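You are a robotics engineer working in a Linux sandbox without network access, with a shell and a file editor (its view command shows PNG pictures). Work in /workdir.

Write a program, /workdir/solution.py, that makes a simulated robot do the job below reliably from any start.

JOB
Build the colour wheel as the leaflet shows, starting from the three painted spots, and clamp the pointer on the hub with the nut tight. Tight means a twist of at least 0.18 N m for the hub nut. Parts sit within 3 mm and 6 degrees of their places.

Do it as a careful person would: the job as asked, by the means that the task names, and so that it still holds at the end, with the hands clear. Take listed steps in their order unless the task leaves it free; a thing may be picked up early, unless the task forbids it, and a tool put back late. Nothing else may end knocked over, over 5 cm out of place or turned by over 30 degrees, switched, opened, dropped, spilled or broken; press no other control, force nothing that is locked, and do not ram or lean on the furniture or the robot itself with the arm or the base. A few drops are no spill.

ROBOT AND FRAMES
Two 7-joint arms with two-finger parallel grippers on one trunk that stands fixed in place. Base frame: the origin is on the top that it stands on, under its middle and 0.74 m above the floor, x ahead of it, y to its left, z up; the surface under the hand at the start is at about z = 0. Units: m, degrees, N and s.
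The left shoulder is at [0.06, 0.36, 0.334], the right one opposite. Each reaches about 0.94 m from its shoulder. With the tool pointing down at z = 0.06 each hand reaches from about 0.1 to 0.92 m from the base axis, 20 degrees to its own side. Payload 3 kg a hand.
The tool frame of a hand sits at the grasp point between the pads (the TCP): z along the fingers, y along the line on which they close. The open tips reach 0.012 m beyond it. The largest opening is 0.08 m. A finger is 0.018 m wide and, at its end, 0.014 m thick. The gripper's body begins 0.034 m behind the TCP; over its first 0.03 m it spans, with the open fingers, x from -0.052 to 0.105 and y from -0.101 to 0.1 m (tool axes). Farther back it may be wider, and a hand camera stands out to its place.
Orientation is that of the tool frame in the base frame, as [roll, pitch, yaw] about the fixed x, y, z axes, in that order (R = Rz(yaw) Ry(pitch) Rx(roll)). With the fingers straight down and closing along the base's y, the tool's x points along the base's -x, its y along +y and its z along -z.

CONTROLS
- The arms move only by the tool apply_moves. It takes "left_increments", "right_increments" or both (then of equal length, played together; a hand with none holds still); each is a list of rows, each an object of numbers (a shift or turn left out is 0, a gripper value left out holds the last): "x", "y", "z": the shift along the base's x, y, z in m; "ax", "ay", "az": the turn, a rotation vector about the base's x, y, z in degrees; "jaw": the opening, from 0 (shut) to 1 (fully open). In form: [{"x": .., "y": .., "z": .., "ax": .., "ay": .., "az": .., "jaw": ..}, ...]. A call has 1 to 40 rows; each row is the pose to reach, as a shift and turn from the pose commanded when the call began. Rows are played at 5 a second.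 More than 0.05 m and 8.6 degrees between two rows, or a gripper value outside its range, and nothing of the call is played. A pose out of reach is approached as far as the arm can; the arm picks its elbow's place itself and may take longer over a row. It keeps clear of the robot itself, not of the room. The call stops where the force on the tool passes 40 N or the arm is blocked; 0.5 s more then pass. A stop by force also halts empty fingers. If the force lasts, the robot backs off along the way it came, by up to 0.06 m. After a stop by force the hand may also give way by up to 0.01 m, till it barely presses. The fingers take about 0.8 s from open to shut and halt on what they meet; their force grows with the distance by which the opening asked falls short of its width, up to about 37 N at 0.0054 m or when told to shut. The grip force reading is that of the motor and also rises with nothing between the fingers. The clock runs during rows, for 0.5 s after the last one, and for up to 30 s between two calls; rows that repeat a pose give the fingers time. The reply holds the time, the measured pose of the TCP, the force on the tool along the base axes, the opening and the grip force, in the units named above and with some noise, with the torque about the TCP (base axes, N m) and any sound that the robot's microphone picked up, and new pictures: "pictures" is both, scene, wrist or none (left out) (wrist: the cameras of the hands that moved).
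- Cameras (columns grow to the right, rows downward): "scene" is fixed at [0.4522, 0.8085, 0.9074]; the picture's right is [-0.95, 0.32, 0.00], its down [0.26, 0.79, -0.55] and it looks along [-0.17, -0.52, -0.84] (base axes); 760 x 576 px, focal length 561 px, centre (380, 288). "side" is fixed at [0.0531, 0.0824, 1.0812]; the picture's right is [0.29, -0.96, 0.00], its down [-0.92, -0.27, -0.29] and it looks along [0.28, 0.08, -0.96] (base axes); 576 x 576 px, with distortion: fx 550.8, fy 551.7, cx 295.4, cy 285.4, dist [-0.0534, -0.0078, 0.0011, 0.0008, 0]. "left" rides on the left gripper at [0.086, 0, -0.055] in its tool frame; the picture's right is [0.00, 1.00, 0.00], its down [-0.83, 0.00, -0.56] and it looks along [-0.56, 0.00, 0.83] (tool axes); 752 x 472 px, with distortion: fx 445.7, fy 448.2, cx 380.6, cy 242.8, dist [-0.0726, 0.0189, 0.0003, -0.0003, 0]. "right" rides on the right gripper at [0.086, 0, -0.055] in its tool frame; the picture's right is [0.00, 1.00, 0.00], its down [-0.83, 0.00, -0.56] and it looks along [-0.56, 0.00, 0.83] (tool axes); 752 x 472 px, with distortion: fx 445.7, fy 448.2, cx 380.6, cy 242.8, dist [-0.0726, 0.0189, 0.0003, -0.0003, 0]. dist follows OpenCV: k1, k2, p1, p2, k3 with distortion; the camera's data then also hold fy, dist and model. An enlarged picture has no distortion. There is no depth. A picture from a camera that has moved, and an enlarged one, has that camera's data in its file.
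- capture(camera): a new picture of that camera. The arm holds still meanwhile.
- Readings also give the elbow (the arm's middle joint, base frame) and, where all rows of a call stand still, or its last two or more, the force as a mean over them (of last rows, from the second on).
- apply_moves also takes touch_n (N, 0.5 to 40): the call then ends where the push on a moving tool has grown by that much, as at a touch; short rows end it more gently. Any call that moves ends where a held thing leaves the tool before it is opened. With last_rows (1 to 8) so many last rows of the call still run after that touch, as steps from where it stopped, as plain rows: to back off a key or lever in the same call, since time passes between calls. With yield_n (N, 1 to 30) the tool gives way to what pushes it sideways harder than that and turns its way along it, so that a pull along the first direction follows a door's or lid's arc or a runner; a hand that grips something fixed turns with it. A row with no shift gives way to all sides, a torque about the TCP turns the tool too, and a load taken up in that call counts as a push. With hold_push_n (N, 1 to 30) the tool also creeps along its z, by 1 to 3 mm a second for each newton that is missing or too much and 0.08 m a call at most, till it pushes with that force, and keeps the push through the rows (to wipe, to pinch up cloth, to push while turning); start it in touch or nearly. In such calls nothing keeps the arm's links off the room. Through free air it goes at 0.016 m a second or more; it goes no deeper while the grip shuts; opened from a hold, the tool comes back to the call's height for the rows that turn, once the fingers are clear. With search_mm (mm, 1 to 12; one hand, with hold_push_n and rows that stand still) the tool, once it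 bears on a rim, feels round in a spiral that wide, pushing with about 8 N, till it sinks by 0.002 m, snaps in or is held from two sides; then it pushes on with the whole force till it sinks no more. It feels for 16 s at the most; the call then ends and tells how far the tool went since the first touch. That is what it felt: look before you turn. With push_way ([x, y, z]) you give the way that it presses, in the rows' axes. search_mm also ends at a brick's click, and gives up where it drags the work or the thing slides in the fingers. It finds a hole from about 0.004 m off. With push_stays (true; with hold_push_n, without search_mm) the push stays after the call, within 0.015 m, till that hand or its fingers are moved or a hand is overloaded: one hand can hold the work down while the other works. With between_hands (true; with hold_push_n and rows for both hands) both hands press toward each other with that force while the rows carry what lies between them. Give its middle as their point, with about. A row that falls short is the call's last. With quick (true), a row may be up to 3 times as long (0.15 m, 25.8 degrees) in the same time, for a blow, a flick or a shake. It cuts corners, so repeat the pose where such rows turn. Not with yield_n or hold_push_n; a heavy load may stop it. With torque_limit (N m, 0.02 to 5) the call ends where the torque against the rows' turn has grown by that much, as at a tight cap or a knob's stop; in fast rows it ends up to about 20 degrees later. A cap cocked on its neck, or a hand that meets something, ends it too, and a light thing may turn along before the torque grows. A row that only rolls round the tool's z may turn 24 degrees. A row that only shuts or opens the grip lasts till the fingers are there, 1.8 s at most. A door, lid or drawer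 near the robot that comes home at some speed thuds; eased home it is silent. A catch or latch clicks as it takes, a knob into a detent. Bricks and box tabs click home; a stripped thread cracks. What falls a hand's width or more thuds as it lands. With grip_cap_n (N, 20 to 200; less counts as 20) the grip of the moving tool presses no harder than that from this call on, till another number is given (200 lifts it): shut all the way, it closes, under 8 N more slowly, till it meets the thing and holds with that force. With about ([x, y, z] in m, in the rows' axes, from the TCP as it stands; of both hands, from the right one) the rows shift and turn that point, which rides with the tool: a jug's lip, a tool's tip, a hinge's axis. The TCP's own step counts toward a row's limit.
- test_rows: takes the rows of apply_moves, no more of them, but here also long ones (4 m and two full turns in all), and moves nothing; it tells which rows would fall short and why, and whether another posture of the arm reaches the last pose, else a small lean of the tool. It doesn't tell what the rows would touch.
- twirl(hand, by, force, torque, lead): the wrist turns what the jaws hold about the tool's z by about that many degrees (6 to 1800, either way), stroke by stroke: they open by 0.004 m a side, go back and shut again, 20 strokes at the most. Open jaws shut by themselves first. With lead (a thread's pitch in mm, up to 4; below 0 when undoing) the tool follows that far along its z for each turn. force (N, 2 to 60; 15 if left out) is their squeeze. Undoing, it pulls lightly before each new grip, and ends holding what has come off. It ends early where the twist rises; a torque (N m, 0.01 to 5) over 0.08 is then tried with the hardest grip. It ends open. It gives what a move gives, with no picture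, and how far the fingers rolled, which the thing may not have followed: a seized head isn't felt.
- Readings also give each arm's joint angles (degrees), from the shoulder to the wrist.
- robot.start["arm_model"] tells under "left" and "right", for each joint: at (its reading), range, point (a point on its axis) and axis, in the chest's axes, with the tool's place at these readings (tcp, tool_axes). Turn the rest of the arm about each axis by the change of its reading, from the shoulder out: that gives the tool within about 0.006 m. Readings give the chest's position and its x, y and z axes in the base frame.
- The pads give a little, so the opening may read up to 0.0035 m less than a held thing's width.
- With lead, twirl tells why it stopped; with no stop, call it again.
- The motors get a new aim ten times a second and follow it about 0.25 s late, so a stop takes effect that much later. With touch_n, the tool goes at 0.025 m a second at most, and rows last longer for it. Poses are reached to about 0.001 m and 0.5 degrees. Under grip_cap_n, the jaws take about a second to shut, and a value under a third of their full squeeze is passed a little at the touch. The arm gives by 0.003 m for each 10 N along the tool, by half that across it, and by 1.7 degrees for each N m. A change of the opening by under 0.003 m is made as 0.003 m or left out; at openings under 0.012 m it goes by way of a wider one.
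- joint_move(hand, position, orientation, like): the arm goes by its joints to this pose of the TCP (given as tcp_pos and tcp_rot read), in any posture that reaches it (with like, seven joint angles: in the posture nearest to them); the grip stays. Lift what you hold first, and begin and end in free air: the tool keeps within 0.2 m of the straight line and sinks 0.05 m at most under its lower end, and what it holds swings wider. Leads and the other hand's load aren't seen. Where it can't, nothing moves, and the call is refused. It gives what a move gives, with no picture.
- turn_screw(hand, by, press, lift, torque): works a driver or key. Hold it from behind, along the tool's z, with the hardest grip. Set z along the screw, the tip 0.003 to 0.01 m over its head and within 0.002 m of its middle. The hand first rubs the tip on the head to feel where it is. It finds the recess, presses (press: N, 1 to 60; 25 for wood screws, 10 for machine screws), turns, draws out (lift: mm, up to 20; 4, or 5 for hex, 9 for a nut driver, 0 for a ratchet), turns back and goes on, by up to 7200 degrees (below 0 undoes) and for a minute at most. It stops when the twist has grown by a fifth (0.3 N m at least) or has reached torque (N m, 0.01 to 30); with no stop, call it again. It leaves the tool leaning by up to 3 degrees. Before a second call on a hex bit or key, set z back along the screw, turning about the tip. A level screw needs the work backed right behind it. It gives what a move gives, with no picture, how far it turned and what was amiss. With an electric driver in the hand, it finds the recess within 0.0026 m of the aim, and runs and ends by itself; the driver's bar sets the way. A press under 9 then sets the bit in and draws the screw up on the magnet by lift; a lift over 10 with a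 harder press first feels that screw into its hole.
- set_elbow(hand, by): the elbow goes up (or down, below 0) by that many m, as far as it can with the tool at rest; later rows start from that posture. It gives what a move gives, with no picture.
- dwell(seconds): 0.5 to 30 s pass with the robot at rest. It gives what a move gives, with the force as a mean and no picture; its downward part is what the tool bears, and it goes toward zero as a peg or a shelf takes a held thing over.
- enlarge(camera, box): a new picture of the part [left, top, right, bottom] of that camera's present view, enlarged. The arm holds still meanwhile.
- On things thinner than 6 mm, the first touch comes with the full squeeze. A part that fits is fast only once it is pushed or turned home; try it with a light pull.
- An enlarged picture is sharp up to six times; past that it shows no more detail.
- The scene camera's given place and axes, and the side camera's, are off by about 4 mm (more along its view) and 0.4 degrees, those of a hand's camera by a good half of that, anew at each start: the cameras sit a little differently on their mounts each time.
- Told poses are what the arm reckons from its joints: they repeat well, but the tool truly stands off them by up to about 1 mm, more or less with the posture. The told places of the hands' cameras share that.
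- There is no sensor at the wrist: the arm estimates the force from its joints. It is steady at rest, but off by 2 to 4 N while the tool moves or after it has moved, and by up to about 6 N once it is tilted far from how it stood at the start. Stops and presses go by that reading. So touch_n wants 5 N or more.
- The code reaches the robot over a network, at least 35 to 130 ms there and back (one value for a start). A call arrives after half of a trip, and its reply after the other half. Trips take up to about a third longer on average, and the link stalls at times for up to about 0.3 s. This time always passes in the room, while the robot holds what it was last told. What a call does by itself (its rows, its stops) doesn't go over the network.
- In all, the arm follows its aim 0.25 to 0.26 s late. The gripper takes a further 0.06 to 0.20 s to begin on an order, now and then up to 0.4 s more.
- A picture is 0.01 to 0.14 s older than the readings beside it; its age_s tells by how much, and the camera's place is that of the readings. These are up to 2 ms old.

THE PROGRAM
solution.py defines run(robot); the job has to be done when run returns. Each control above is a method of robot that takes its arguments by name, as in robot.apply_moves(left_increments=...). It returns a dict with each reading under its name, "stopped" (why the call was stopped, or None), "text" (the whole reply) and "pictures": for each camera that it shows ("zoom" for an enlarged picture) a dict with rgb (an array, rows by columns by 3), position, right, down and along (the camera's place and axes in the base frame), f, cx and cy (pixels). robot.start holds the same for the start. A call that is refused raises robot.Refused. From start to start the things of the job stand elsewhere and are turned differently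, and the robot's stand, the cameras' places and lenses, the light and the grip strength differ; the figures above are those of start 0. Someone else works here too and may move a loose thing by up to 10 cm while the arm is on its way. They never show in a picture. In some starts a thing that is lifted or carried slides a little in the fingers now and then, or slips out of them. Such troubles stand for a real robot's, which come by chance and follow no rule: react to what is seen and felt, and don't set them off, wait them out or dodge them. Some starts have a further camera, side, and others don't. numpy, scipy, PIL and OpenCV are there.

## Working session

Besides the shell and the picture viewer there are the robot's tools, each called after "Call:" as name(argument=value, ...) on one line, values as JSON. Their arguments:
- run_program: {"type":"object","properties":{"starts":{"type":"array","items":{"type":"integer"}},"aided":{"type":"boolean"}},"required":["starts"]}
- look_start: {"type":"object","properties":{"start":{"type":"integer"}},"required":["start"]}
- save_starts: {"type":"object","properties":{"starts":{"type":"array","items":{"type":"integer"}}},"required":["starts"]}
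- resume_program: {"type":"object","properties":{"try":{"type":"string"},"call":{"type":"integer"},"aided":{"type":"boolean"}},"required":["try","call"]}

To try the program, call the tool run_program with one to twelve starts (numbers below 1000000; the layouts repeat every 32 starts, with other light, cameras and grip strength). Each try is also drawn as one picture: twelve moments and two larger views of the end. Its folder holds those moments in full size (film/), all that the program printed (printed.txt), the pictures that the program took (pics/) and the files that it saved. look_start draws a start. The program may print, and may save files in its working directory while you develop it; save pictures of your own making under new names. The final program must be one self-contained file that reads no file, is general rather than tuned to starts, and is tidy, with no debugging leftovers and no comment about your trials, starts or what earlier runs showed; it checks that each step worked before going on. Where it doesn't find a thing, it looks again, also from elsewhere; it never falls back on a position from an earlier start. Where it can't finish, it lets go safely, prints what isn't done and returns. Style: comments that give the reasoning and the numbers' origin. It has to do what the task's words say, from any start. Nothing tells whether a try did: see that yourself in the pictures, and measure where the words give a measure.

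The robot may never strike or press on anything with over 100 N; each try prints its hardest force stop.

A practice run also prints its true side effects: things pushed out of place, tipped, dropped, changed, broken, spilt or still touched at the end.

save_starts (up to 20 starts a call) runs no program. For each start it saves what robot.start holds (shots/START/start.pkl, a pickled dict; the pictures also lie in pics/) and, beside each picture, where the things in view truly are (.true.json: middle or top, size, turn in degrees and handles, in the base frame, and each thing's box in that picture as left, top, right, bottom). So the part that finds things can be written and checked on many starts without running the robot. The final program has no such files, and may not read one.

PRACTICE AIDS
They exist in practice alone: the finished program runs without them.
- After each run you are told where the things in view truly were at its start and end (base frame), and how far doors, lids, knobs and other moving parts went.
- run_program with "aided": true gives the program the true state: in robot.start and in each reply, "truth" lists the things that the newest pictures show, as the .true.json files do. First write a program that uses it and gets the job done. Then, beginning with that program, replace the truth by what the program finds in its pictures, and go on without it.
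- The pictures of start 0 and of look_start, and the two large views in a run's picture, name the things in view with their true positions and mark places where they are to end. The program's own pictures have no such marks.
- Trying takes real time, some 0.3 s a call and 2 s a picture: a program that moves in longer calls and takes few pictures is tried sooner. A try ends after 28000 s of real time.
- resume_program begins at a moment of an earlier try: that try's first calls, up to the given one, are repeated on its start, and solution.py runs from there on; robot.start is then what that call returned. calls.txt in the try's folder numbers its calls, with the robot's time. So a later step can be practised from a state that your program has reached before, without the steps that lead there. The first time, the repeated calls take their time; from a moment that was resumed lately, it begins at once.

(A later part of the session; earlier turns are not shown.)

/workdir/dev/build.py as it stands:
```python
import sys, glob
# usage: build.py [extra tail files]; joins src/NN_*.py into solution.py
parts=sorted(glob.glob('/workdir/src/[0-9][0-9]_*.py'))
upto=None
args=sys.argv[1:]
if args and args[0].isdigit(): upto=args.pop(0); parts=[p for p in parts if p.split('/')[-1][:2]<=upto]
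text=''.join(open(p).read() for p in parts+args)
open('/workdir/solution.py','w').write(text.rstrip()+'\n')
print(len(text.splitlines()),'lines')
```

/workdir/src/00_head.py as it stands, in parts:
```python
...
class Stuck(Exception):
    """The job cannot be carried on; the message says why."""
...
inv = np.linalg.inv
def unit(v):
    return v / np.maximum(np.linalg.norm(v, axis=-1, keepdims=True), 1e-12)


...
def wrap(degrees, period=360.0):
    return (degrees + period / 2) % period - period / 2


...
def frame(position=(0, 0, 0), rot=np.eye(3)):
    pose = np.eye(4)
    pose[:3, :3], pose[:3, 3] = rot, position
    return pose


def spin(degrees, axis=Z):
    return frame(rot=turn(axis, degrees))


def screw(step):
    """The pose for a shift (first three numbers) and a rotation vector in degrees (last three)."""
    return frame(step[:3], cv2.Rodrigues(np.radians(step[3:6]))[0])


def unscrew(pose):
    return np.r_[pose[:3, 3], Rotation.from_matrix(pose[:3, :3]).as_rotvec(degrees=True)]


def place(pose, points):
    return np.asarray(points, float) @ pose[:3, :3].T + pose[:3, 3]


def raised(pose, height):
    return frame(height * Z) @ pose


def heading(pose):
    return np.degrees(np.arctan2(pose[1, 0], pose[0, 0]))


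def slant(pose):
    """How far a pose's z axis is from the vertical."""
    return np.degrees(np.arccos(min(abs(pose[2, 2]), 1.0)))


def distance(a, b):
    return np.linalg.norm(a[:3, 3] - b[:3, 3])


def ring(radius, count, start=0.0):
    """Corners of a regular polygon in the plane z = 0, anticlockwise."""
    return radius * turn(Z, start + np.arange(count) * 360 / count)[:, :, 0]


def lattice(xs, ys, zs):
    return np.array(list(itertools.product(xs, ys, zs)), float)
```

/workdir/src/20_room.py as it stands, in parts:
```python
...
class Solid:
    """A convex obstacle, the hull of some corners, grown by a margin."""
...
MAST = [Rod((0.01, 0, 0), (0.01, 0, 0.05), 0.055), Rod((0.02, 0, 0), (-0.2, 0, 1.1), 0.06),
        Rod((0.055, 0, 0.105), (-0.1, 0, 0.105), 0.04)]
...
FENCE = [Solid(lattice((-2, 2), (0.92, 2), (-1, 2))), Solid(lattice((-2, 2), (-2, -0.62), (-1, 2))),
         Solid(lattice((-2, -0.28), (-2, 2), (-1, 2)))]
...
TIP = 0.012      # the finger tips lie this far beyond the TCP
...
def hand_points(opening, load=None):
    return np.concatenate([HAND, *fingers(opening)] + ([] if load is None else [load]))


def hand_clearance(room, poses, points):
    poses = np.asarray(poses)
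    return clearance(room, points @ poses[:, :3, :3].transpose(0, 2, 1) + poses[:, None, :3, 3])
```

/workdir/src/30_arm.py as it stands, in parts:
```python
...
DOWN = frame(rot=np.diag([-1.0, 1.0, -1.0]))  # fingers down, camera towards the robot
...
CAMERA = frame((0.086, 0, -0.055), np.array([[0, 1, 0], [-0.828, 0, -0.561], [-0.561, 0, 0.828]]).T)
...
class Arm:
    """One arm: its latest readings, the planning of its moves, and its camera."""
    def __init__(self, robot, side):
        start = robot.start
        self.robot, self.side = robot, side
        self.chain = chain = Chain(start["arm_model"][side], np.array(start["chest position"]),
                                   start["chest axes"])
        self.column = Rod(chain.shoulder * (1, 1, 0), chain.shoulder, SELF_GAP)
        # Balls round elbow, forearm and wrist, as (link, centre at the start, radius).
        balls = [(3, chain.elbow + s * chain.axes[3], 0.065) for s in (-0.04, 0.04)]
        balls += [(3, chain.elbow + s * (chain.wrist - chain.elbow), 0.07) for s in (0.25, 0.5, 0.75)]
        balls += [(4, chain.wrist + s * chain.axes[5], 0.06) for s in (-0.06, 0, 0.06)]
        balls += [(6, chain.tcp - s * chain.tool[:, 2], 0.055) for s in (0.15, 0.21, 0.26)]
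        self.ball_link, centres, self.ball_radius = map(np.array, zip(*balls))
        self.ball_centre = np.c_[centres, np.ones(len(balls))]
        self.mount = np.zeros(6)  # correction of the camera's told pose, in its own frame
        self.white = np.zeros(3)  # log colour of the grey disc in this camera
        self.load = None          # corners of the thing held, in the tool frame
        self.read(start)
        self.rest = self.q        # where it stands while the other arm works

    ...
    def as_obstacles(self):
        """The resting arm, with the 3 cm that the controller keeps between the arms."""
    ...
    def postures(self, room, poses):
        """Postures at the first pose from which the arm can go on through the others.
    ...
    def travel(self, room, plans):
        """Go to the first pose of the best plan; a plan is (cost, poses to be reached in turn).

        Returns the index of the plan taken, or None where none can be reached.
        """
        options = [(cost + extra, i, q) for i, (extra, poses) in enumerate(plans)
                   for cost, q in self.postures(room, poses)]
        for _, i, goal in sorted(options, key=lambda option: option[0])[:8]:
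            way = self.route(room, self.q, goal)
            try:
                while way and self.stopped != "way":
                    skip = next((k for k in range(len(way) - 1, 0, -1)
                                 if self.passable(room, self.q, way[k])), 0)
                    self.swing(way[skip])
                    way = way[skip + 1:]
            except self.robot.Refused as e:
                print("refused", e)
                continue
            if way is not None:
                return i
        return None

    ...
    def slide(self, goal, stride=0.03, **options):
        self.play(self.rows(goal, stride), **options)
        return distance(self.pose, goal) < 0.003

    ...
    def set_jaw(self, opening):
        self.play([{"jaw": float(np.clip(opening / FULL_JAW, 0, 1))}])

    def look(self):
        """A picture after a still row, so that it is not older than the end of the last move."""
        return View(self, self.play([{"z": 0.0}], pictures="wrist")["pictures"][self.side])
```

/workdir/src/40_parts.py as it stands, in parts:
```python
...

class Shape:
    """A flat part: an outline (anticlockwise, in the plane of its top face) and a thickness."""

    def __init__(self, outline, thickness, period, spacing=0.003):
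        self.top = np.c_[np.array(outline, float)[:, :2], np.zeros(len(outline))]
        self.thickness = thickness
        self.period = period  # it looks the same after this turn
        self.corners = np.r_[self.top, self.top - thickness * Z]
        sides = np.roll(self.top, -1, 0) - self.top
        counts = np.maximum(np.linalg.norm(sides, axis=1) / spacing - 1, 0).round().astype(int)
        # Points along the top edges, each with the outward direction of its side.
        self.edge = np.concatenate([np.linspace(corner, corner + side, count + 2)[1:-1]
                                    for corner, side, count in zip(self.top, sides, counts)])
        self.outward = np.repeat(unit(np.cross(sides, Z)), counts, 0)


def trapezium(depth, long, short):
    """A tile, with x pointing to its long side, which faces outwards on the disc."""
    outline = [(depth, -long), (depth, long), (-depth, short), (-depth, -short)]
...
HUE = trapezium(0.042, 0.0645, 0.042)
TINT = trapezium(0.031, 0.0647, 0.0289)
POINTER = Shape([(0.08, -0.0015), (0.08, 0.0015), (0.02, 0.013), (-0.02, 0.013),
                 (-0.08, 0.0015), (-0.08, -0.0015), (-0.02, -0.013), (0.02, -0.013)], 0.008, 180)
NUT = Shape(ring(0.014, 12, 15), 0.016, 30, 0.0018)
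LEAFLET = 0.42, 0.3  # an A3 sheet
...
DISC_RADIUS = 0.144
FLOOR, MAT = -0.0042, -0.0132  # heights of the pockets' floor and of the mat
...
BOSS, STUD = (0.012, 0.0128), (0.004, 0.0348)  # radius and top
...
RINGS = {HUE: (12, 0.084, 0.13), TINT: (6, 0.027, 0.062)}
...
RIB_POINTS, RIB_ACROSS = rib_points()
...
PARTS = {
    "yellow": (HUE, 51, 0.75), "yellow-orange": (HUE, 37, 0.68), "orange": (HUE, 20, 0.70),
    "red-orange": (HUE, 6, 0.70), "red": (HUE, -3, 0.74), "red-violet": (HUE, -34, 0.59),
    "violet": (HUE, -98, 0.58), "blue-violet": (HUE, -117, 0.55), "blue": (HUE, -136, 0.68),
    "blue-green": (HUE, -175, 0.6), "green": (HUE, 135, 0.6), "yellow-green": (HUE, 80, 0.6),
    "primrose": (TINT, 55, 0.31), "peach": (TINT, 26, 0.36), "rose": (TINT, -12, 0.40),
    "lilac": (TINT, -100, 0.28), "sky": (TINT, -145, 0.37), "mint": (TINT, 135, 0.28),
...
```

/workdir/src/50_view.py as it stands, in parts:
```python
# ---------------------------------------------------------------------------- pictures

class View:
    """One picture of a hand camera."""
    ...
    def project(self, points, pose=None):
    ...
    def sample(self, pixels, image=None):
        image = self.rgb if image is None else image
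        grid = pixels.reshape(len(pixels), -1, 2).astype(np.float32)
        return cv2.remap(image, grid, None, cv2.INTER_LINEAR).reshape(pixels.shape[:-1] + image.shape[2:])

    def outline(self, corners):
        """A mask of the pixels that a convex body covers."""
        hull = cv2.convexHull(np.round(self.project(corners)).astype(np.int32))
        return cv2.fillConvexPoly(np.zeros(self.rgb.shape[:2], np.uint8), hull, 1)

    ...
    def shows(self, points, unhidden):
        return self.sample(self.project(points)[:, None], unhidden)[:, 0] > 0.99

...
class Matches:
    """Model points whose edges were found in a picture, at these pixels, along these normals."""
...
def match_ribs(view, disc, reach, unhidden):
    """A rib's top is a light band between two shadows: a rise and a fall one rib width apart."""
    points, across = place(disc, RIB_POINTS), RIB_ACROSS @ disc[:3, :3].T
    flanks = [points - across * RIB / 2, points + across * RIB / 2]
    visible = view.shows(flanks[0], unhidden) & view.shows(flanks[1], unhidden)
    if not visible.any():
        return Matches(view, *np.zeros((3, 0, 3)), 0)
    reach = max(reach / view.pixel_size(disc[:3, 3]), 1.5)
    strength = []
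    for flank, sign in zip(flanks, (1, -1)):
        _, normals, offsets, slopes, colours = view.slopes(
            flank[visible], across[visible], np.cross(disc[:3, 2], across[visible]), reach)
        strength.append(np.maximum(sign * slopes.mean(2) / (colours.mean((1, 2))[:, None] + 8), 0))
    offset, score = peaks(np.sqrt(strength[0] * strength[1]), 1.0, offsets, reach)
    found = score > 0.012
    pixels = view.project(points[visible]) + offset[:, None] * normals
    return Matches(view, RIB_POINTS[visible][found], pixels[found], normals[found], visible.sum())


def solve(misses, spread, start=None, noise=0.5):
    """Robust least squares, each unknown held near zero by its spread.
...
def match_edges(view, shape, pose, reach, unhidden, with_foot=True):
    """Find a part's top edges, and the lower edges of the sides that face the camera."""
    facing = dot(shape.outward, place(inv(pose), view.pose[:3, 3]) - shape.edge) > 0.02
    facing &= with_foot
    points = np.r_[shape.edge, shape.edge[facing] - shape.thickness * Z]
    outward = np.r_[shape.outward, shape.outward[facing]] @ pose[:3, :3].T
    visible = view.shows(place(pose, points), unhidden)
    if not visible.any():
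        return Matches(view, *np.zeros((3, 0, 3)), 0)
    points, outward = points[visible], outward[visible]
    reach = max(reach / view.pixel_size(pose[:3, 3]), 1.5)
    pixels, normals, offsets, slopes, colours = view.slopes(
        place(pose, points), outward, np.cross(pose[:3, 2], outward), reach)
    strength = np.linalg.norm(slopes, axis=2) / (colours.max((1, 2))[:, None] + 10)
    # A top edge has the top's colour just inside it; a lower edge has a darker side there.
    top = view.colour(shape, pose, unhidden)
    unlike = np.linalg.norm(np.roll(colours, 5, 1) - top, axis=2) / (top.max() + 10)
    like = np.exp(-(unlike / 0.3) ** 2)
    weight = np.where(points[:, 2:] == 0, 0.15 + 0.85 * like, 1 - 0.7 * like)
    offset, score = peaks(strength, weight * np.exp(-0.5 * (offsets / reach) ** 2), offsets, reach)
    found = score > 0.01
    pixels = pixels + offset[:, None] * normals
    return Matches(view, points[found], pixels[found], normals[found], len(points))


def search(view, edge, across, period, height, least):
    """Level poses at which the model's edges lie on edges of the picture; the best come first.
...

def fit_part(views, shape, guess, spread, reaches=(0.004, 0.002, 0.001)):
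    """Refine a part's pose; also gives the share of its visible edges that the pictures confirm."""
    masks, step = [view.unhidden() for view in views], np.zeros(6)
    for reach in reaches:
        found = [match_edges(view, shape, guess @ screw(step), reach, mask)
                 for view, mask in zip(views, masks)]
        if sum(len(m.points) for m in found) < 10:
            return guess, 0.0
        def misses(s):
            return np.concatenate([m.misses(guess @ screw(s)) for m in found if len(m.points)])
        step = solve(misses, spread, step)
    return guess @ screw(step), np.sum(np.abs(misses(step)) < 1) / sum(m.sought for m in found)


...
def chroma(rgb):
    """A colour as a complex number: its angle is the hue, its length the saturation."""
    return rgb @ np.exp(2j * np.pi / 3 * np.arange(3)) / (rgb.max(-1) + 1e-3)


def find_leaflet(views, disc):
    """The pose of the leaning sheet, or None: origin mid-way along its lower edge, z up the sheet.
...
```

View /workdir/view/a.png

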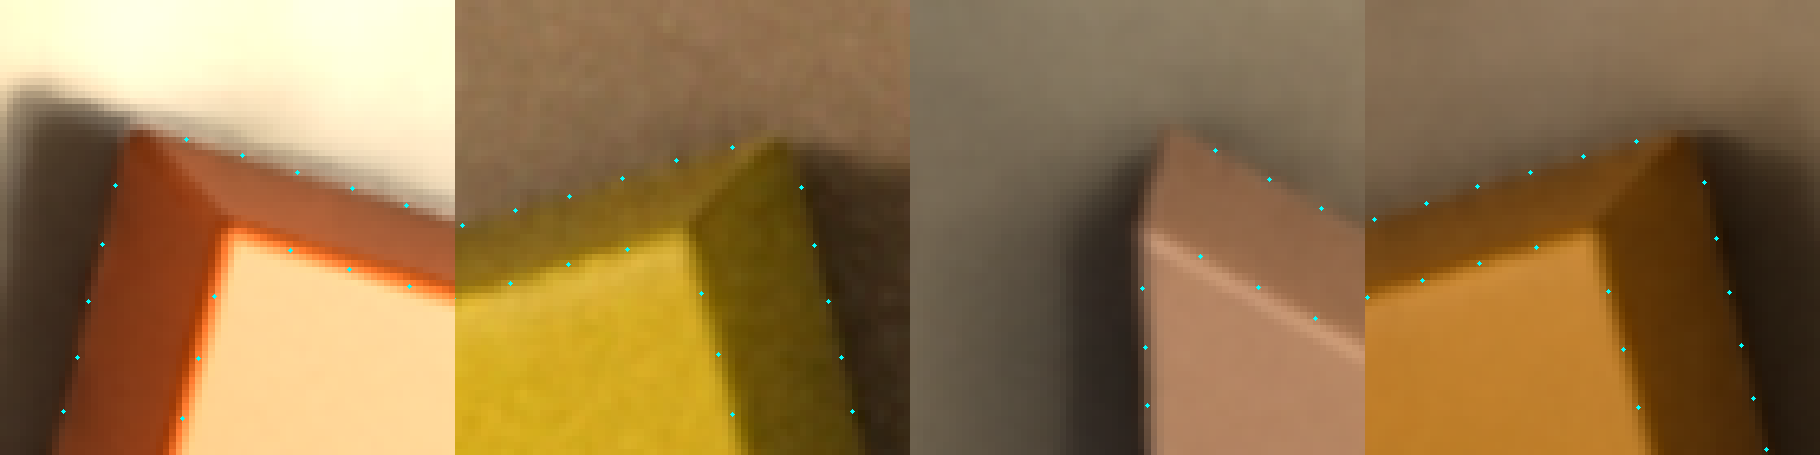

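```bash
cd /workdir && python3 - <<'E'
p='src/40_parts.py'; s=open(p).read()
s=s.replace('''        self.outward = np.repeat(unit(np.cross(sides, Z)), counts, 0)
''','''        self.outward = np.repeat(unit(np.cross(sides, Z)), counts, 0)
        # The edges are rounded, so they show this far inside the sharp outline.
        self.edge -= BEVEL * (self.outward + Z)
        self.foot = self.edge - (thickness - 3 * BEVEL) * Z
''').replace("class Shape:","BEVEL = 0.00025\n\n\nclass Shape:")
open(p,'w').write(s)
p='src/50_view.py'; s=open(p).read()
s=s.replace("shape.edge[facing] - shape.thickness * Z","shape.foot[facing]").replace("np.where(points[:, 2:] == 0,","np.where(points[:, 2:] > -0.001,")
open(p,'w').write(s)
E
python3 dev/v5.py | tail -2
cat > src/60_grips.py <<'E'
# ---------------------------------------------------------------------------- grips

@dataclass
class Grip:
    tool: np.ndarray  # the tool's pose in the part's frame
    width: float
    cost: float
    firm: bool        # on two parallel faces, near the middle: good enough to fit the part with


def list_grips(shape, depth, shifts, leans):
    """Grips on every pair of sides that face each other well enough, the best first.

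    The hand may shift along the sides and lean about the line on which the fingers close.
    depth is how far the finger tips go down the sides.
    """
    ends = np.stack([shape.top, np.roll(shape.top, -1, 0)], 1)
    normals = unit(np.cross(ends[:, 1] - ends[:, 0], Z))
    rim = np.linspace(ends[:, 0], ends[:, 1], 60).reshape(-1, 3)
    grips = []
    for i, j in itertools.permutations(range(len(ends)), 2):
        wedge = np.degrees(np.arccos(np.clip(-normals[i] @ normals[j], -1, 1)))
        if wedge > (61 if len(ends) == 4 else 1):  # the pads' friction holds a wedge of 60 degrees
            continue
        closing = unit(normals[i] - normals[j])
        sideways = np.cross(Z, closing)
        low, high = np.sort(ends[[i, j]] @ sideways, 1).T
        for shift, lean in itertools.product(shifts, leans):
            if not low.max() + 0.002 <= shift <= high.min() - 0.002:
                continue
            reach = rim[np.abs(rim @ sideways - shift) <= 0.009] @ closing
            if np.ptp(reach) > 0.07:
                continue
            height = TIP * np.cos(np.radians(lean)) + 0.009 * abs(np.sin(np.radians(lean))) - depth
            middle = shift * sideways + (reach.min() + reach.max()) / 2 * closing + height * Z
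            tool = frame(middle, np.array([sideways, closing, -Z]).T) @ spin(lean, Y)
            grips.append(Grip(tool, np.ptp(reach), 3 * wedge + 4000 * abs(shift) + 3 * abs(lean),
                              wedge < 1 and abs(shift) < 0.013))
    return sorted(grips, key=lambda grip: grip.cost)


# A seated tile stands 8.8 mm above the ribs, so the tips may go 7 mm down its sides. On a tint
# they go less far, or the thick part of the inner finger would meet the stud.
SHIFTS, LEANS = np.arange(-5, 6) * 0.006, (0, -10, 10, -20, 20)
GRIPS = {HUE: list_grips(HUE, 0.007, SHIFTS, LEANS), TINT: list_grips(TINT, 0.006, SHIFTS, LEANS),
         POINTER: list_grips(POINTER, 0.007, [0], LEANS), NUT: list_grips(NUT, 0.009, [0], LEANS)}


E
cat > src/70_job.py <<'E'
# ---------------------------------------------------------------------------- the job

# The leaflet's steps. The hues run round the disc in the order of PARTS, from yellow by way of
# red to blue, and each tint lies inside the hue that it is made from.
STEPS = (("yellow", "red", "blue"), ("orange", "violet", "green"),
         ("yellow-orange", "red-orange", "red-violet", "blue-violet", "blue-green", "yellow-green"),
         ("primrose", "peach", "rose", "lilac", "sky", "mint"))
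RIB_HEIGHT = 0.0174  # of the ribs' tops above the table: mat, disc and rib together
CARRY = 0.085        # height of the TCP on the way: a held tile clears the stud by 1 cm
JAW_PLAY = 0.007     # the jaws open this much wider than a part to come down over it


def places(sense):
    """Each part's pose in the disc's frame; sense is 1 where red lies anticlockwise of yellow."""
    found = {"pointer": frame((BOSS[1] + POINTER.thickness) * Z),
             "nut": frame((BOSS[1] + POINTER.thickness + NUT.thickness) * Z)}
    for shape, (sides, inner, outer) in RINGS.items():
        for k, name in enumerate(name for name in PARTS if PARTS[name][0] is shape):
            found[name] = (spin(sense * k * 360 / sides)
                           @ frame(((inner + outer) / 2, 0, FLOOR + shape.thickness)))
    return found


def colour_miss(name, colour):
    """How unlike a part's colour a measured chroma is; up to about 3 for the part itself."""
    _, hue, saturation = PARTS[name]
    if saturation == 0:
        return abs(colour) / 0.1
    turned = wrap(np.degrees(np.angle(colour)) - hue)
    # Glare washes a colour out but keeps its hue.
    faded = np.log((abs(colour) + 0.02) / (saturation + 0.02))
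    return np.hypot(turned / (2 + 1 / saturation), faded / 0.22)


def camera_over(point, height, yaw, tip):
    """The tool pose from which the camera sees a point; at tip = 34 the tool is upright."""
    return frame(point) @ spin(yaw) @ spin(-tip, X) @ frame(height * Z) @ spin(180, X) @ inv(CAMERA)


def say(*words):
    print(*words)


class Job:
    def __init__(self, robot):
        self.robot = robot
        self.arms = [Arm(robot, "left"), Arm(robot, "right")]
        self.busy = None     # the arm that is away from its resting place
        self.disc = None     # the disc's pose
        self.leaflet = None
        self.places = {}     # name: pose in the disc's frame where the part belongs
        self.loose = {}      # name: pose where it was last seen
        self.seated = {}     # name: measured pose in the disc's frame

    # ---- the room

    def room(self, arm, without=None, disc=None):
        """The obstacles for one arm. Till they are measured, leaflet and parts get a wide berth."""
        other = self.arms[arm is self.arms[0]]
        disc = self.disc if disc is None else disc
        room = MAST + FENCE + [arm.column] + other.as_obstacles()
        if self.leaflet is None:
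            sheet = np.r_[lattice([0.45], (-2, 2), [0]), lattice([0.6], (-2, 2), [0.3])]
        else:
            sheet = place(self.leaflet, lattice([0], np.array([-0.5, 0.5]) * LEAFLET[0], (0, LEAFLET[1])))
        back = sheet[:, 0].max() + 0.03  # the wall stands just behind the leaflet
        room += [Solid(np.r_[sheet, sheet * (0, 1, 1) + back * X, sheet * (0, 1, 0) + back * X], 0.005),
                 Solid(lattice((back, 2), (-2, 2), (-1, 2)))]
        if disc is None:
            return room + [Solid(lattice((-2, 2), (-2, 2), (-1, 0.06)))]
        room.append(Solid(lattice((-2, 2), (-2, 2), (-1, disc[2, 3] + MAT))))
        for radius, top in ((DISC_RADIUS, 0), BOSS, STUD)[:1 if without == "hub" else 3]:
            room.append(Solid(place(disc, np.r_[ring(radius, 24) + top * Z, ring(radius, 24) + MAT * Z])))
        parts = {**self.loose, **{name: disc @ pose for name, pose in self.seated.items()}}
        return room + [Solid(place(pose, PARTS[name][0].corners))
                       for name, pose in parts.items() if name != without]

    def go(self, arm, plans, without=None):
        """Move one arm, after sending the other to rest. Returns the index of the plan taken."""
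        if self.busy not in (None, arm):
            self.park(self.busy)
        self.busy = arm
        return arm.travel(self.room(arm, without), plans)

    def park(self, arm):
        """Rest an arm, raised and turned away from the work."""
        base, outwards = arm.chain.shoulder * (1, 1, 0), 70 if arm.side == "left" else -10
        plans = [(abs(off), [frame(base) @ spin(outwards + off) @ frame((0.36, 0, 0.34)) @ DOWN])
                 for off in (0, -10, 10)]
        if arm.travel(self.room(arm), plans) is None:
            raise Stuck(f"the {arm.side} arm finds no way to its resting place")
        arm.rest, self.busy = arm.q, None

    def look_at(self, arm, point, height, yaws=range(0, 360, 30), tips=(0, 17, 34)):
        """A picture of a point from the handiest of several sides, or None if none is in reach."""
        plans = [(tips.index(tip) * 20, [camera_over(point, height, yaw, tip)])
                 for yaw in yaws for tip in tips]
        return None if self.go(arm, plans) is None else arm.look()

    # ---- the disc

    def covers(self, view):
        """The bodies that may hide the disc's top in a view: the hub and what the hand holds."""
        hub = [place(self.disc, np.r_[ring(radius, 8) + top * Z, ring(radius, 8)])
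               for radius, top in (BOSS, STUD)]
        return hub + ([] if view.arm.load is None else [place(view.tool, view.arm.load)])

    def match_disc(self, view, disc, reach):
        """Matches of the ribs that are still to be seen, and of the tiles seated between them."""
        covers = self.covers(view)
        parts = [place(disc @ pose, PARTS[name][0].corners) for name, pose in self.seated.items()]
        found = [match_ribs(view, disc, reach, view.unhidden(covers + parts))]
        unhidden = view.unhidden(covers)
        for name, pose in self.seated.items():
            edges = match_edges(view, PARTS[name][0], disc @ pose, min(reach, 0.002), unhidden, False)
            edges.points = place(pose, edges.points)
            found.append(edges)
        return Matches(view, *(np.concatenate([getattr(m, key) for m in found])
                               for key in ("points", "pixels", "normals")), sum(m.sought for m in found))

    def fit_disc(self, view, guess, slack=0.001):
        """The disc's pose as this view shows it, or None where it is not near the guess."""
        step = np.zeros(6)
        for reach in (3 * slack, 2 * slack, 0.0012, 0.0008):
            found = self.match_disc(view, guess @ screw(step), reach)
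            if len(found.points) < 25:
                return None
            step = solve(lambda s: found.misses(guess @ screw(s)),
                         (slack, slack, slack / 2, 0.1, 0.1, 400 * slack), step)
        pose = guess @ screw(step)
        self.note("disc", view, n=found.sought, q=np.sum(np.abs(found.misses(pose)) < 1) / found.sought, step=step * [1e3, 1e3, 1e3, 1, 1, 1])
        return pose if np.sum(np.abs(found.misses(pose)) < 1) > 0.6 * found.sought else None

    def note(self, *a, **k):
        pass

    def search_disc(self, view):
        """Find the disc anew in a view. The three primaries tell its turn: their spots or tiles."""
        for guess in search(view, RIB_POINTS, RIB_ACROSS, 60, RIB_HEIGHT, 0.1)[:3]:
            options = []
            for sense, k in itertools.product((-1, 1), range(6)):
                disc, layout = guess @ spin(60 * k), self.places or places(sense)
                misses = []
                for name in STEPS[0]:
                    spot = disc @ layout[name] @ frame((0 if name in self.seated else -HUE.thickness) * Z)
                    points = place(spot, ring(0.015 if name in self.seated else 0.005, 12))
                    if view.shows(points, view.unhidden()).all():
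                        colour = np.median(view.sample(view.project(points)[:, None]), (0, 1))
                        misses.append(abs(chroma(colour) - 0.7 * np.exp(1j * np.radians(PARTS[name][1]))))
                if len(misses) >= 2:
                    options.append((np.mean(misses), disc, layout))
            miss, disc, layout = min(options, key=lambda option: option[0], default=(1, None, None))
            before, self.disc = self.disc, disc
            self.disc = self.fit_disc(view, disc, 0.003) if miss < 0.35 else None
            if self.disc is not None:
                self.places = layout
                return True
            self.disc = before
        return False

    def find_disc(self, arm):
        """Look for the disc where it was, then all over the table in front of the robot."""
        spots = [(0.33, y, 0) for y in (0.25, 0, 0.5, -0.25)]
        for point, height in [(self.disc[:3, 3], 0.33)] * (self.disc is not None) + [(s, 0.45) for s in spots]:
            view = self.look_at(arm, point, height)
            if view and self.search_disc(view):
                return view
        raise Stuck("the disc is not to be seen")

    def calibrate(self, arm):
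        """Find how the camera really sits on the hand, and its white, from views of the disc.

        Views from all sides separate the camera's sideways offset from the disc's place, and
        views at two slants do so for the offset along the tool.
        """
        views = [self.look_at(arm, self.disc[:3, 3], height, range(yaw - 30, yaw + 31, 15), tips)
                 for yaw, height, tips in ((90, 0.3, (0, 17)), (0, 0.2, (34, 17)), (270, 0.24, (0, 17, 34)),
                                           (180, 0.2, (34, 17)), (90, 0.17, (34,)))]
        views = [view for view in views if view]
        poses = [self.fit_disc(view, self.disc, 0.003) for view in views]
        found = [self.match_disc(v, pose, 0.001) for v, pose in zip(views, poses) if pose is not None]
        if len(found) < 2:
            return False
        level = frame((*self.disc[:2, 3], RIB_HEIGHT)) @ spin(heading(self.disc))
        # Unknowns: the disc, the mount, and for each view the arm's own error of about 0.3 mm.
        x = solve(lambda x: np.concatenate([
            m.misses(frame(x[12 + 3 * k:15 + 3 * k]) @ level @ screw(x[:6]), m.view.told @ screw(x[6:12]))
            for k, m in enumerate(found)]),
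            [0.005, 0.005, 0.0004, 0.05, 0.05, 1, 0.003, 0.003, 0.005] + [0.3] * 3 + [0.0003] * 3 * len(found),
            noise=0.3)
        self.disc, arm.mount = level @ screw(x[:6]), x[6:12]
        self.note("mount", None, n=len(found), mount=arm.mount * [1e3, 1e3, 1e3, 1, 1, 1], disc=unscrew(self.disc) * [1e3, 1e3, 1e3, 1, 1, 1])
        grey = np.concatenate([m.view.sample(m.pixels[:, None])[:, 0] for m in found])
        arm.white = np.median(grey[grey.max(1) < 245], 0)
        return True

    # ---- the loose parts

    def notice(self, views, names, heights=(0.0,)):
        """Look for parts in some views and record where they lie. Returns the names found."""
        seen = []
        for view, shape in itertools.product(views, {PARTS[name][0] for name in names}):
            unhidden = view.unhidden()
            kin = [name for name in PARTS if PARTS[name][0] is shape]
            for height in heights:
                top = self.disc[2, 3] + MAT + height + (0.016 if shape is POINTER else shape.thickness)
                for guess in search(view, shape.edge, shape.outward, shape.period, top, 0.35)[:40]:
                    colour = view.colour(shape, guess, unhidden)
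                    tone = chroma(colour / view.arm.white * view.arm.white.mean())
                    if min(colour_miss(name, tone) for name in kin) > 5:
                        continue
                    if shape is POINTER and colour.max() > 0.7 * view.arm.white.max():
                        continue
                    if shape is NUT and self.on_mark(guess):
                        continue
                    pose, quality = fit_part([view], shape, guess, (0.003, 0.003, 0.002, 4, 4, 5))
                    share = view.shows(place(pose, shape.edge), unhidden).mean()
                    if quality > 0.8 and share > 0.7:
                        seen.append((quality + 0.2 * share, shape, pose, tone, view))
        distinct = []
        for item in sorted(seen, key=lambda item: -item[0]):
            if all(np.linalg.norm((item[2] - other[2])[:2, 3]) > 0.02 for other in distinct):
                distinct.append(item)
        # Each name goes to one thing only; nearness to its last place settles close colours.
        known = {**self.loose, **{name: self.disc @ pose for name, pose in self.seated.items()}}
        cost = np.array([[colour_miss(name, tone) - 2 * (name in known and distance(known[name], pose) < 0.02)
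                          if PARTS[name][0] is shape else 99 for name in PARTS]
                         for _, shape, pose, tone, _ in distinct]).reshape(-1, len(PARTS))
        found = []
        for i, j in zip(*linear_sum_assignment(np.minimum(cost, 6))):
            name, (_, shape, pose, tone, view) = list(PARTS)[j], distinct[i]
            if cost[i, j] < 5 and name not in self.seated:
                self.loose[name] = pose
                found.append(name)
                self.note("part", None, name=name, pose=pose, cost=cost[i, j], q=distinct[i][0], tone=(np.degrees(np.angle(tone)), abs(tone)))
        return found

    def on_mark(self, pose):
        """The boss and the painted spots are as round and as wide as the nut."""
        marks = [self.disc] + [self.disc @ self.places[name] for name in STEPS[0]]
        return any(np.linalg.norm((pose - mark)[:2, 3]) < 0.01 for mark in marks)

    def nearest_arm(self, point):
        return self.arms[int(point[1] < 0.1)]

    def hunt(self, name):
        """Look for a part from above: round where it was last, then over the whole table."""
        spots = [self.disc[:3, 3] + (x, y, 0) for y in (0.3, 0, -0.3, 0.5, -0.5) for x in (-0.1, 0.08)]
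        last = self.loose.pop(name, None)
        if last is not None:
            spots = [last[:3, 3]] + sorted(spots, key=lambda spot: np.linalg.norm(spot - last[:3, 3]))
        for spot, height in itertools.product(spots, (0.3,)):
            view = self.look_at(self.nearest_arm(spot), spot, height)
            if view and name in self.notice([view], PARTS, (0.0, 0.012, 0.022)):
                return
        raise Stuck(f"the {name} is not to be found")

    def survey(self):
        for arm in self.arms:
            # The hands may start close to the leaflet, which leans away: back and up is free.
            arm.slide(frame((min(arm.pose[0, 3], 0.44), arm.pose[1, 3], max(arm.pose[2, 3], 0.36)),
                            arm.pose[:3, :3]))
            arm.rest = arm.q
        self.park(self.arms[1])
        views = [self.find_disc(self.arms[0])]
        for arm, side in zip(self.arms, (1, -1)):
            if not self.calibrate(arm):
                self.find_disc(arm)
                if not self.calibrate(arm):
                    raise Stuck(f"the {arm.side} camera gets no good view of the disc")
            if self.leaflet is None:
                views.append(self.look_at(arm, self.disc[:3, 3] + 0.2 * X, 0.42, (90, 75, 105), (34, 17)))
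                self.leaflet = find_leaflet([view for view in views if view], self.disc)
                self.note("leaflet", None, pose=self.leaflet)
            views += [self.look_at(arm, self.disc[:3, 3] + (x, side * 0.3, 0), 0.36, (90, 270))
                      for x in (0.06, -0.08)]
        self.notice([view for view in views if view], PARTS)
        for name in PARTS:
            if name not in self.loose:
                self.hunt(name)

    # ---- choosing a grip

    def approach(self, tool):
        """The poses of a straight descent from carrying height."""
        return [raised(tool, max(CARRY - tool[2, 3], 0.05)), tool]

    def reachable(self, arm, room, tool, opening):
        """The cost of a descent to a tool pose, or None where hand or arm has no room for it."""
        poses = self.approach(tool)
        line = [raised(tool, h) for h in np.linspace(0, distance(*poses), 6)]
        if hand_clearance(room, line, hand_points(opening)).min() < 0.0003:
            return None
        return min((cost for cost, _ in arm.postures(room, poses)), default=None)

    def picks(self, name, firm=True):
        """Ways to take a part as it lies: (cost, arm, grip), cheap grips first."""
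        rooms = {arm: self.room(arm, name) for arm in self.arms}
        for grip, arm in itertools.product(GRIPS[PARTS[name][0]], self.arms):
            if grip.firm or not firm:
                cost = self.reachable(arm, rooms[arm], self.loose[name] @ grip.tool, grip.width + JAW_PLAY)
                if cost is not None:
                    yield grip.cost + cost + 30 * (arm is not self.busy), arm, grip

    def seats(self, name, arm, grip, disc):
        """Ways to put a held part in its place: (cost, the part's pose in the disc's frame)."""
        room, options = self.room(arm, name, disc), []
        for yaw in range(0, 360, PARTS[name][0].period):
            goal = self.places[name] @ spin(yaw)
            cost = self.reachable(arm, room, disc @ goal @ grip.tool, grip.width + 0.001)
            if cost is not None:
                options.append((cost, goal))
        return sorted(options, key=lambda option: option[0])

    def plan(self, name, picks, disc):
        """The cheapest of the picks with which the part can also be seated, or None."""
        plans = []
        for cost, arm, grip in picks:
            if plans and grip.cost > min(plan[0] for plan in plans):
                break
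            seats = self.seats(name, arm, grip, disc)
            if seats:
                plans.append((cost + seats[0][0], name, arm, grip))
                if len(plans) == 4:
                    break
        return min(plans, key=lambda plan: plan[0], default=None)

    # ---- handling

    def lower(self, arm, tool, touch=8):
        """Go down to a pose, stopping at a touch. Returns how much higher the tool stayed."""
        arm.slide(tool, 0.005, touch_n=touch)
        return arm.pose[2, 3] - tool[2, 3]

    def rise(self, arm):
        arm.slide(raised(arm.pose, max(CARRY - arm.pose[2, 3], 0.045)))

    def pick(self, name, arm, grip):
        """Look at a part from close by and take it. False means: plan again."""
        shape, expected = PARTS[name][0], self.loose[name]
        if self.go(arm, [(0, self.approach(expected @ grip.tool))]) is None:
            self.note("no way to pick", None, name=name)
            return False
        arm.set_jaw(grip.width + JAW_PLAY)
        view = arm.look()
        heights = (max(expected[2, 3] - self.disc[2, 3] - 0.003, 0),)
        if name not in self.notice([view], PARTS, heights):
            self.hunt(name)
            return False
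        pose = self.loose[name]
        pose = pose @ spin(shape.period * round(wrap(heading(expected) - heading(pose)) / shape.period))
        if slant(pose) < 3:
            pose = frame(pose[:3, 3]) @ spin(heading(pose))
        self.loose[name], tool = pose, pose @ grip.tool
        self.note("pick", view, name=name, pose=pose)
        if (distance(pose, expected) > 0.015 or abs(wrap(heading(pose) - heading(expected))) > 15
                or self.reachable(arm, self.room(arm, name), tool, grip.width + JAW_PLAY) is None):
            return False
        arm.slide(raised(tool, 0.02))
        left = self.lower(arm, tool)
        self.note("down", None, left=left * 1e3, off=unscrew(inv(tool) @ arm.pose) * [1e3, 1e3, 1e3, 1, 1, 1], stopped=arm.stopped, q=arm.q)
        if distance(arm.pose, tool) < 0.0025:
            arm.set_jaw(0)
            self.note("shut", None, d=(arm.opening - grip.width) * 1e3, force=arm.force)
            if -0.006 < arm.opening - grip.width < 0.003:
                arm.load = place(inv(grip.tool), shape.corners)
                self.rise(arm)
                return True
            arm.set_jaw(grip.width + JAW_PLAY)
        self.rise(arm)
        return False

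    def held(self, view, name, guess):
        """A held part's pose in the tool frame, or None where the picture does not show it."""
        shape = PARTS[name][0]
        # The pads fix the part across the fingers; along them it may have slid or tipped.
        axis = np.abs(guess[1, :3])
        spread = np.r_[np.where(axis > 0.7, 0.0005, 0.002), np.where(axis > 0.7, 3, 0.7)]
        best = None
        for x, z in ((0, 0), (0.004, 0), (-0.004, 0), (0, 0.003), (0.008, 0), (-0.008, 0)):
            pose, quality = fit_part([view], shape, view.tool @ frame((x, 0, z)) @ guess, spread,
                                     (0.003, 0.0015, 0.0008))
            if best is None or quality > best[0]:
                best = quality, inv(view.tool) @ pose
            if quality > 0.93:
                break
        self.note("held", view, name=name, q=best[0], pose=view.tool @ best[1], d=unscrew(inv(guess) @ best[1]) * [1e3, 1e3, 1e3, 1, 1, 1])
        return best[1] if best[0] > 0.7 else None

    def seat(self, name, arm, grip):
        shape, held = PARTS[name][0], inv(grip.tool)
        seats = self.seats(name, arm, grip, self.disc)
        taken = self.go(arm, [(cost, self.approach(self.disc @ goal @ grip.tool)) for cost, goal in seats], name)
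        if taken is None:
            raise Stuck("no way")
        goal = seats[taken][1]
        entry = -FLOOR if shape in RINGS else STUD[1] - goal[2, 3] + shape.thickness
        for height in (entry + 0.012, entry + 0.003):
            view = arm.look()
            held = self.held(view, name, held)
            arm.load = place(held, shape.corners)
            self.disc = self.fit_disc(view, self.disc)
            tool = self.disc @ goal @ inv(held)
            arm.slide(raised(tool, height))
        for _ in range(3):
            off = unscrew(inv(raised(tool, height)) @ arm.pose)
            self.note("align", None, off=off * [1e3, 1e3, 1e3, 1, 1, 1])
            if np.abs(off[:2]).max() < 0.00015:
                break
            arm.slide(raised(tool, height))
        left = self.lower(arm, tool)
        self.note("in", None, left=left * 1e3, off=unscrew(inv(tool) @ arm.pose) * [1e3, 1e3, 1e3, 1, 1, 1], stopped=arm.stopped, force=arm.force, q=arm.q)
        arm.set_jaw(grip.width + 0.003)
        arm.load = None
        self.rise(arm)
        view = arm.look()
        del self.loose[name]
        self.seated[name] = goal
        self.disc = self.fit_disc(view, self.disc)
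        pose, quality = fit_part([view], shape, self.disc @ goal, (0.001, 0.001, 0.002, 3, 3, 1), (0.002, 0.0012, 0.0008), False)
        self.note("check", view, name=name, q=quality, pose=pose, d=unscrew(inv(self.disc @ goal) @ pose) * [1e3, 1e3, 1e3, 1, 1, 1])

    def build(self):
        self.survey()
        for step in STEPS:
            for name in step:
                for _ in range(3):
                    plan = self.plan(name, self.picks(name), self.disc)
                    self.note("plan", None, name=name, plan=plan and (round(plan[0]), plan[2].side, plan[3].cost))
                    if plan is None:
                        break
                    if self.pick(*plan[1:]):
                        self.seat(*plan[1:])
                        break


E
python3 - <<'E'
p='/workdir/src/50_view.py'; s=open(p).read()
s=s.replace("def fit_part(views, shape, guess, spread, reaches=(0.004, 0.002, 0.001)):","def fit_part(views, shape, guess, spread, reaches=(0.004, 0.002, 0.001), with_foot=True):")
s=s.replace("guess @ screw(step), reach, mask)","guess @ screw(step), reach, mask, with_foot)")
s=s.replace("return Matches(view, *np.zeros((3, 0, 3)), 0)","return Matches(view, np.zeros((0, 3)), np.zeros((0, 2)), np.zeros((0, 2)), 0)")
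open(p,'w').write(s)
p='/workdir/src/30_arm.py'; s=open(p).read()
s=s.replace("self.white = np.zeros(3)  # log colour","self.white = np.ones(3)   # colour")
s=s.replace('''while way and self.stopped != "way":''','while way:').replace('print("refused", e)','self.note("refused", None, a=self.q, b=way[skip], why=str(e))')
open(p,'w').write(s)
E
cat > dev/tail.py <<'E'
# ---- development only
import pickle, time, traceback
np.set_printoptions(precision=2, suppress=True, linewidth=200)
LOG, NOTES, STATE = [], open('notes.txt', 'w'), {}
def fmt(v):
    if isinstance(v, np.ndarray) and v.shape == (4, 4):
        return f'({v[0,3]*1e3:.1f},{v[1,3]*1e3:.1f},{v[2,3]*1e3:.1f} h{heading(v):.1f} s{slant(v):.1f})'
    if isinstance(v, np.ndarray): return '[' + ' '.join(f'{x:.2f}' if abs(x) < 10 else f'{x:.0f}' for x in v) + ']'
    if isinstance(v, float): return f'{v:.2f}'
    if isinstance(v, tuple): return '(' + ','.join(fmt(x) for x in v) + ')'
    return str(v)
def note(self, what, view=None, **k):
    extra = ''
    if 'name' in k and 'pose' in k and STATE.get('truth'):
        n = k['name'].replace('-', ' '); sh = PARTS[k['name']][0]
        for t in STATE['truth']:
            if t['name'] in (n + ' hue tile', n + ' tint tile', n, 'wheel ' + n):
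                extra = f" TRUE err {fmt((place(k['pose'], -sh.thickness / 2 * Z) - t['centre']) * 1e3)} yaw {wrap(heading(k['pose']) - t['yaw'] - 90, min(sh.period,360)):.1f} tilt {t['tilt']}"
    NOTES.write(f"{STATE.get('n',0)} {STATE.get('clock',0):.0f}s {what} " + ' '.join(f'{a}={fmt(b)}' for a, b in k.items()) + extra + '\n'); NOTES.flush()
    if view is not None and hasattr(view, 'entry'): view.entry.setdefault('notes', []).append((what, k))
Job.note = Arm.note = note
_read, _init = Arm.read, View.__init__
def read(self, reply):
    STATE['clock'] = reply['clock']
    if reply.get('truth'): STATE['truth'] = reply['truth']
    if reply['stopped']: note(None, 'STOPPED', why=reply['stopped'])
    return _read(self, reply)
def init(self, arm, picture):
    _init(self, arm, picture); job = STATE.get('job')
    self.entry = dict(tag=str(STATE.get('n')), side=arm.side, pose=arm.pose, opening=arm.opening, q=arm.q, load=arm.load, mount=arm.mount, white=arm.white,
                      truth=STATE.get('truth'), pic=picture, disc=job.disc, seated=dict(job.seated), loose=dict(job.loose), places=job.places, leaflet=job.leaflet)
    LOG.append(self.entry)
Arm.read, View.__init__ = read, init
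class Counted:
    def __init__(s, r): s._r = r
    def __getattr__(s, k):
        f = getattr(s._r, k)
        if k in ('start', 'Refused'): return f
        def g(**a):
            STATE['n'] = STATE.get('n', 0) + 1
            return f(**a)
        return g
def run(robot):
    t = time.time(); job = STATE['job'] = Job(Counted(robot))
    try:
        work(job)
    except Exception:
        traceback.print_exc(limit=-3)
    finally:
        for e in LOG: e['pic'] = {k: v for k, v in e['pic'].items() if k != 'rgb'} | {'png': cv2.imencode('.png', e['pic']['rgb'])[1]}
        pickle.dump(LOG, open('log.pkl', 'wb')); print('real', round(time.time() - t), 'cpu', round(time.process_time()), 'pictures', len(LOG), 'seated', len(job.seated))
def work(job): job.build()
E
python3 dev/build.py dev/tail.py; python3 -c "
exec(open('dev/off.py').read())
print({k.thickness:(len(v),sum(g.firm for g in v)) for k,v in GRIPS.items()}, [len(v) for v in GRIPS.values()], np.linalg.det(GRIPS[HUE][0].tool), GRIPS[HUE][0], GRIPS[NUT][0].width)"
```

```text
22 [-0.53 -0.43  0.64  0.51  0.99] [1.14 0.57 0.49 0.29 0.01] [2.81 1.51 1.51 1.1  1.  ]
28 [-0.39 -0.19  0.85  1.06  0.96] [0.93 0.88 0.9  0.99 0.06] [2.73 1.76 2.06 4.33 1.  ]
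1319 lines
{0.013: (180, np.int64(50)), 0.008: (10, 10), 0.016: (60, 60)} [140, 180, 10, 60] 1.0 Grip(tool=array([[ 0.  ,  1.  ,  0.  ,  0.  ],
       [ 1.  ,  0.  ,  0.  ,  0.  ],
       [ 0.  ,  0.  , -1.  ,  0.01],
       [ 0.  ,  0.  ,  0.  ,  1.  ]]), width=np.float64(0.042), cost=np.float64(0.0), firm=np.True_) 0.027045923136093917
```

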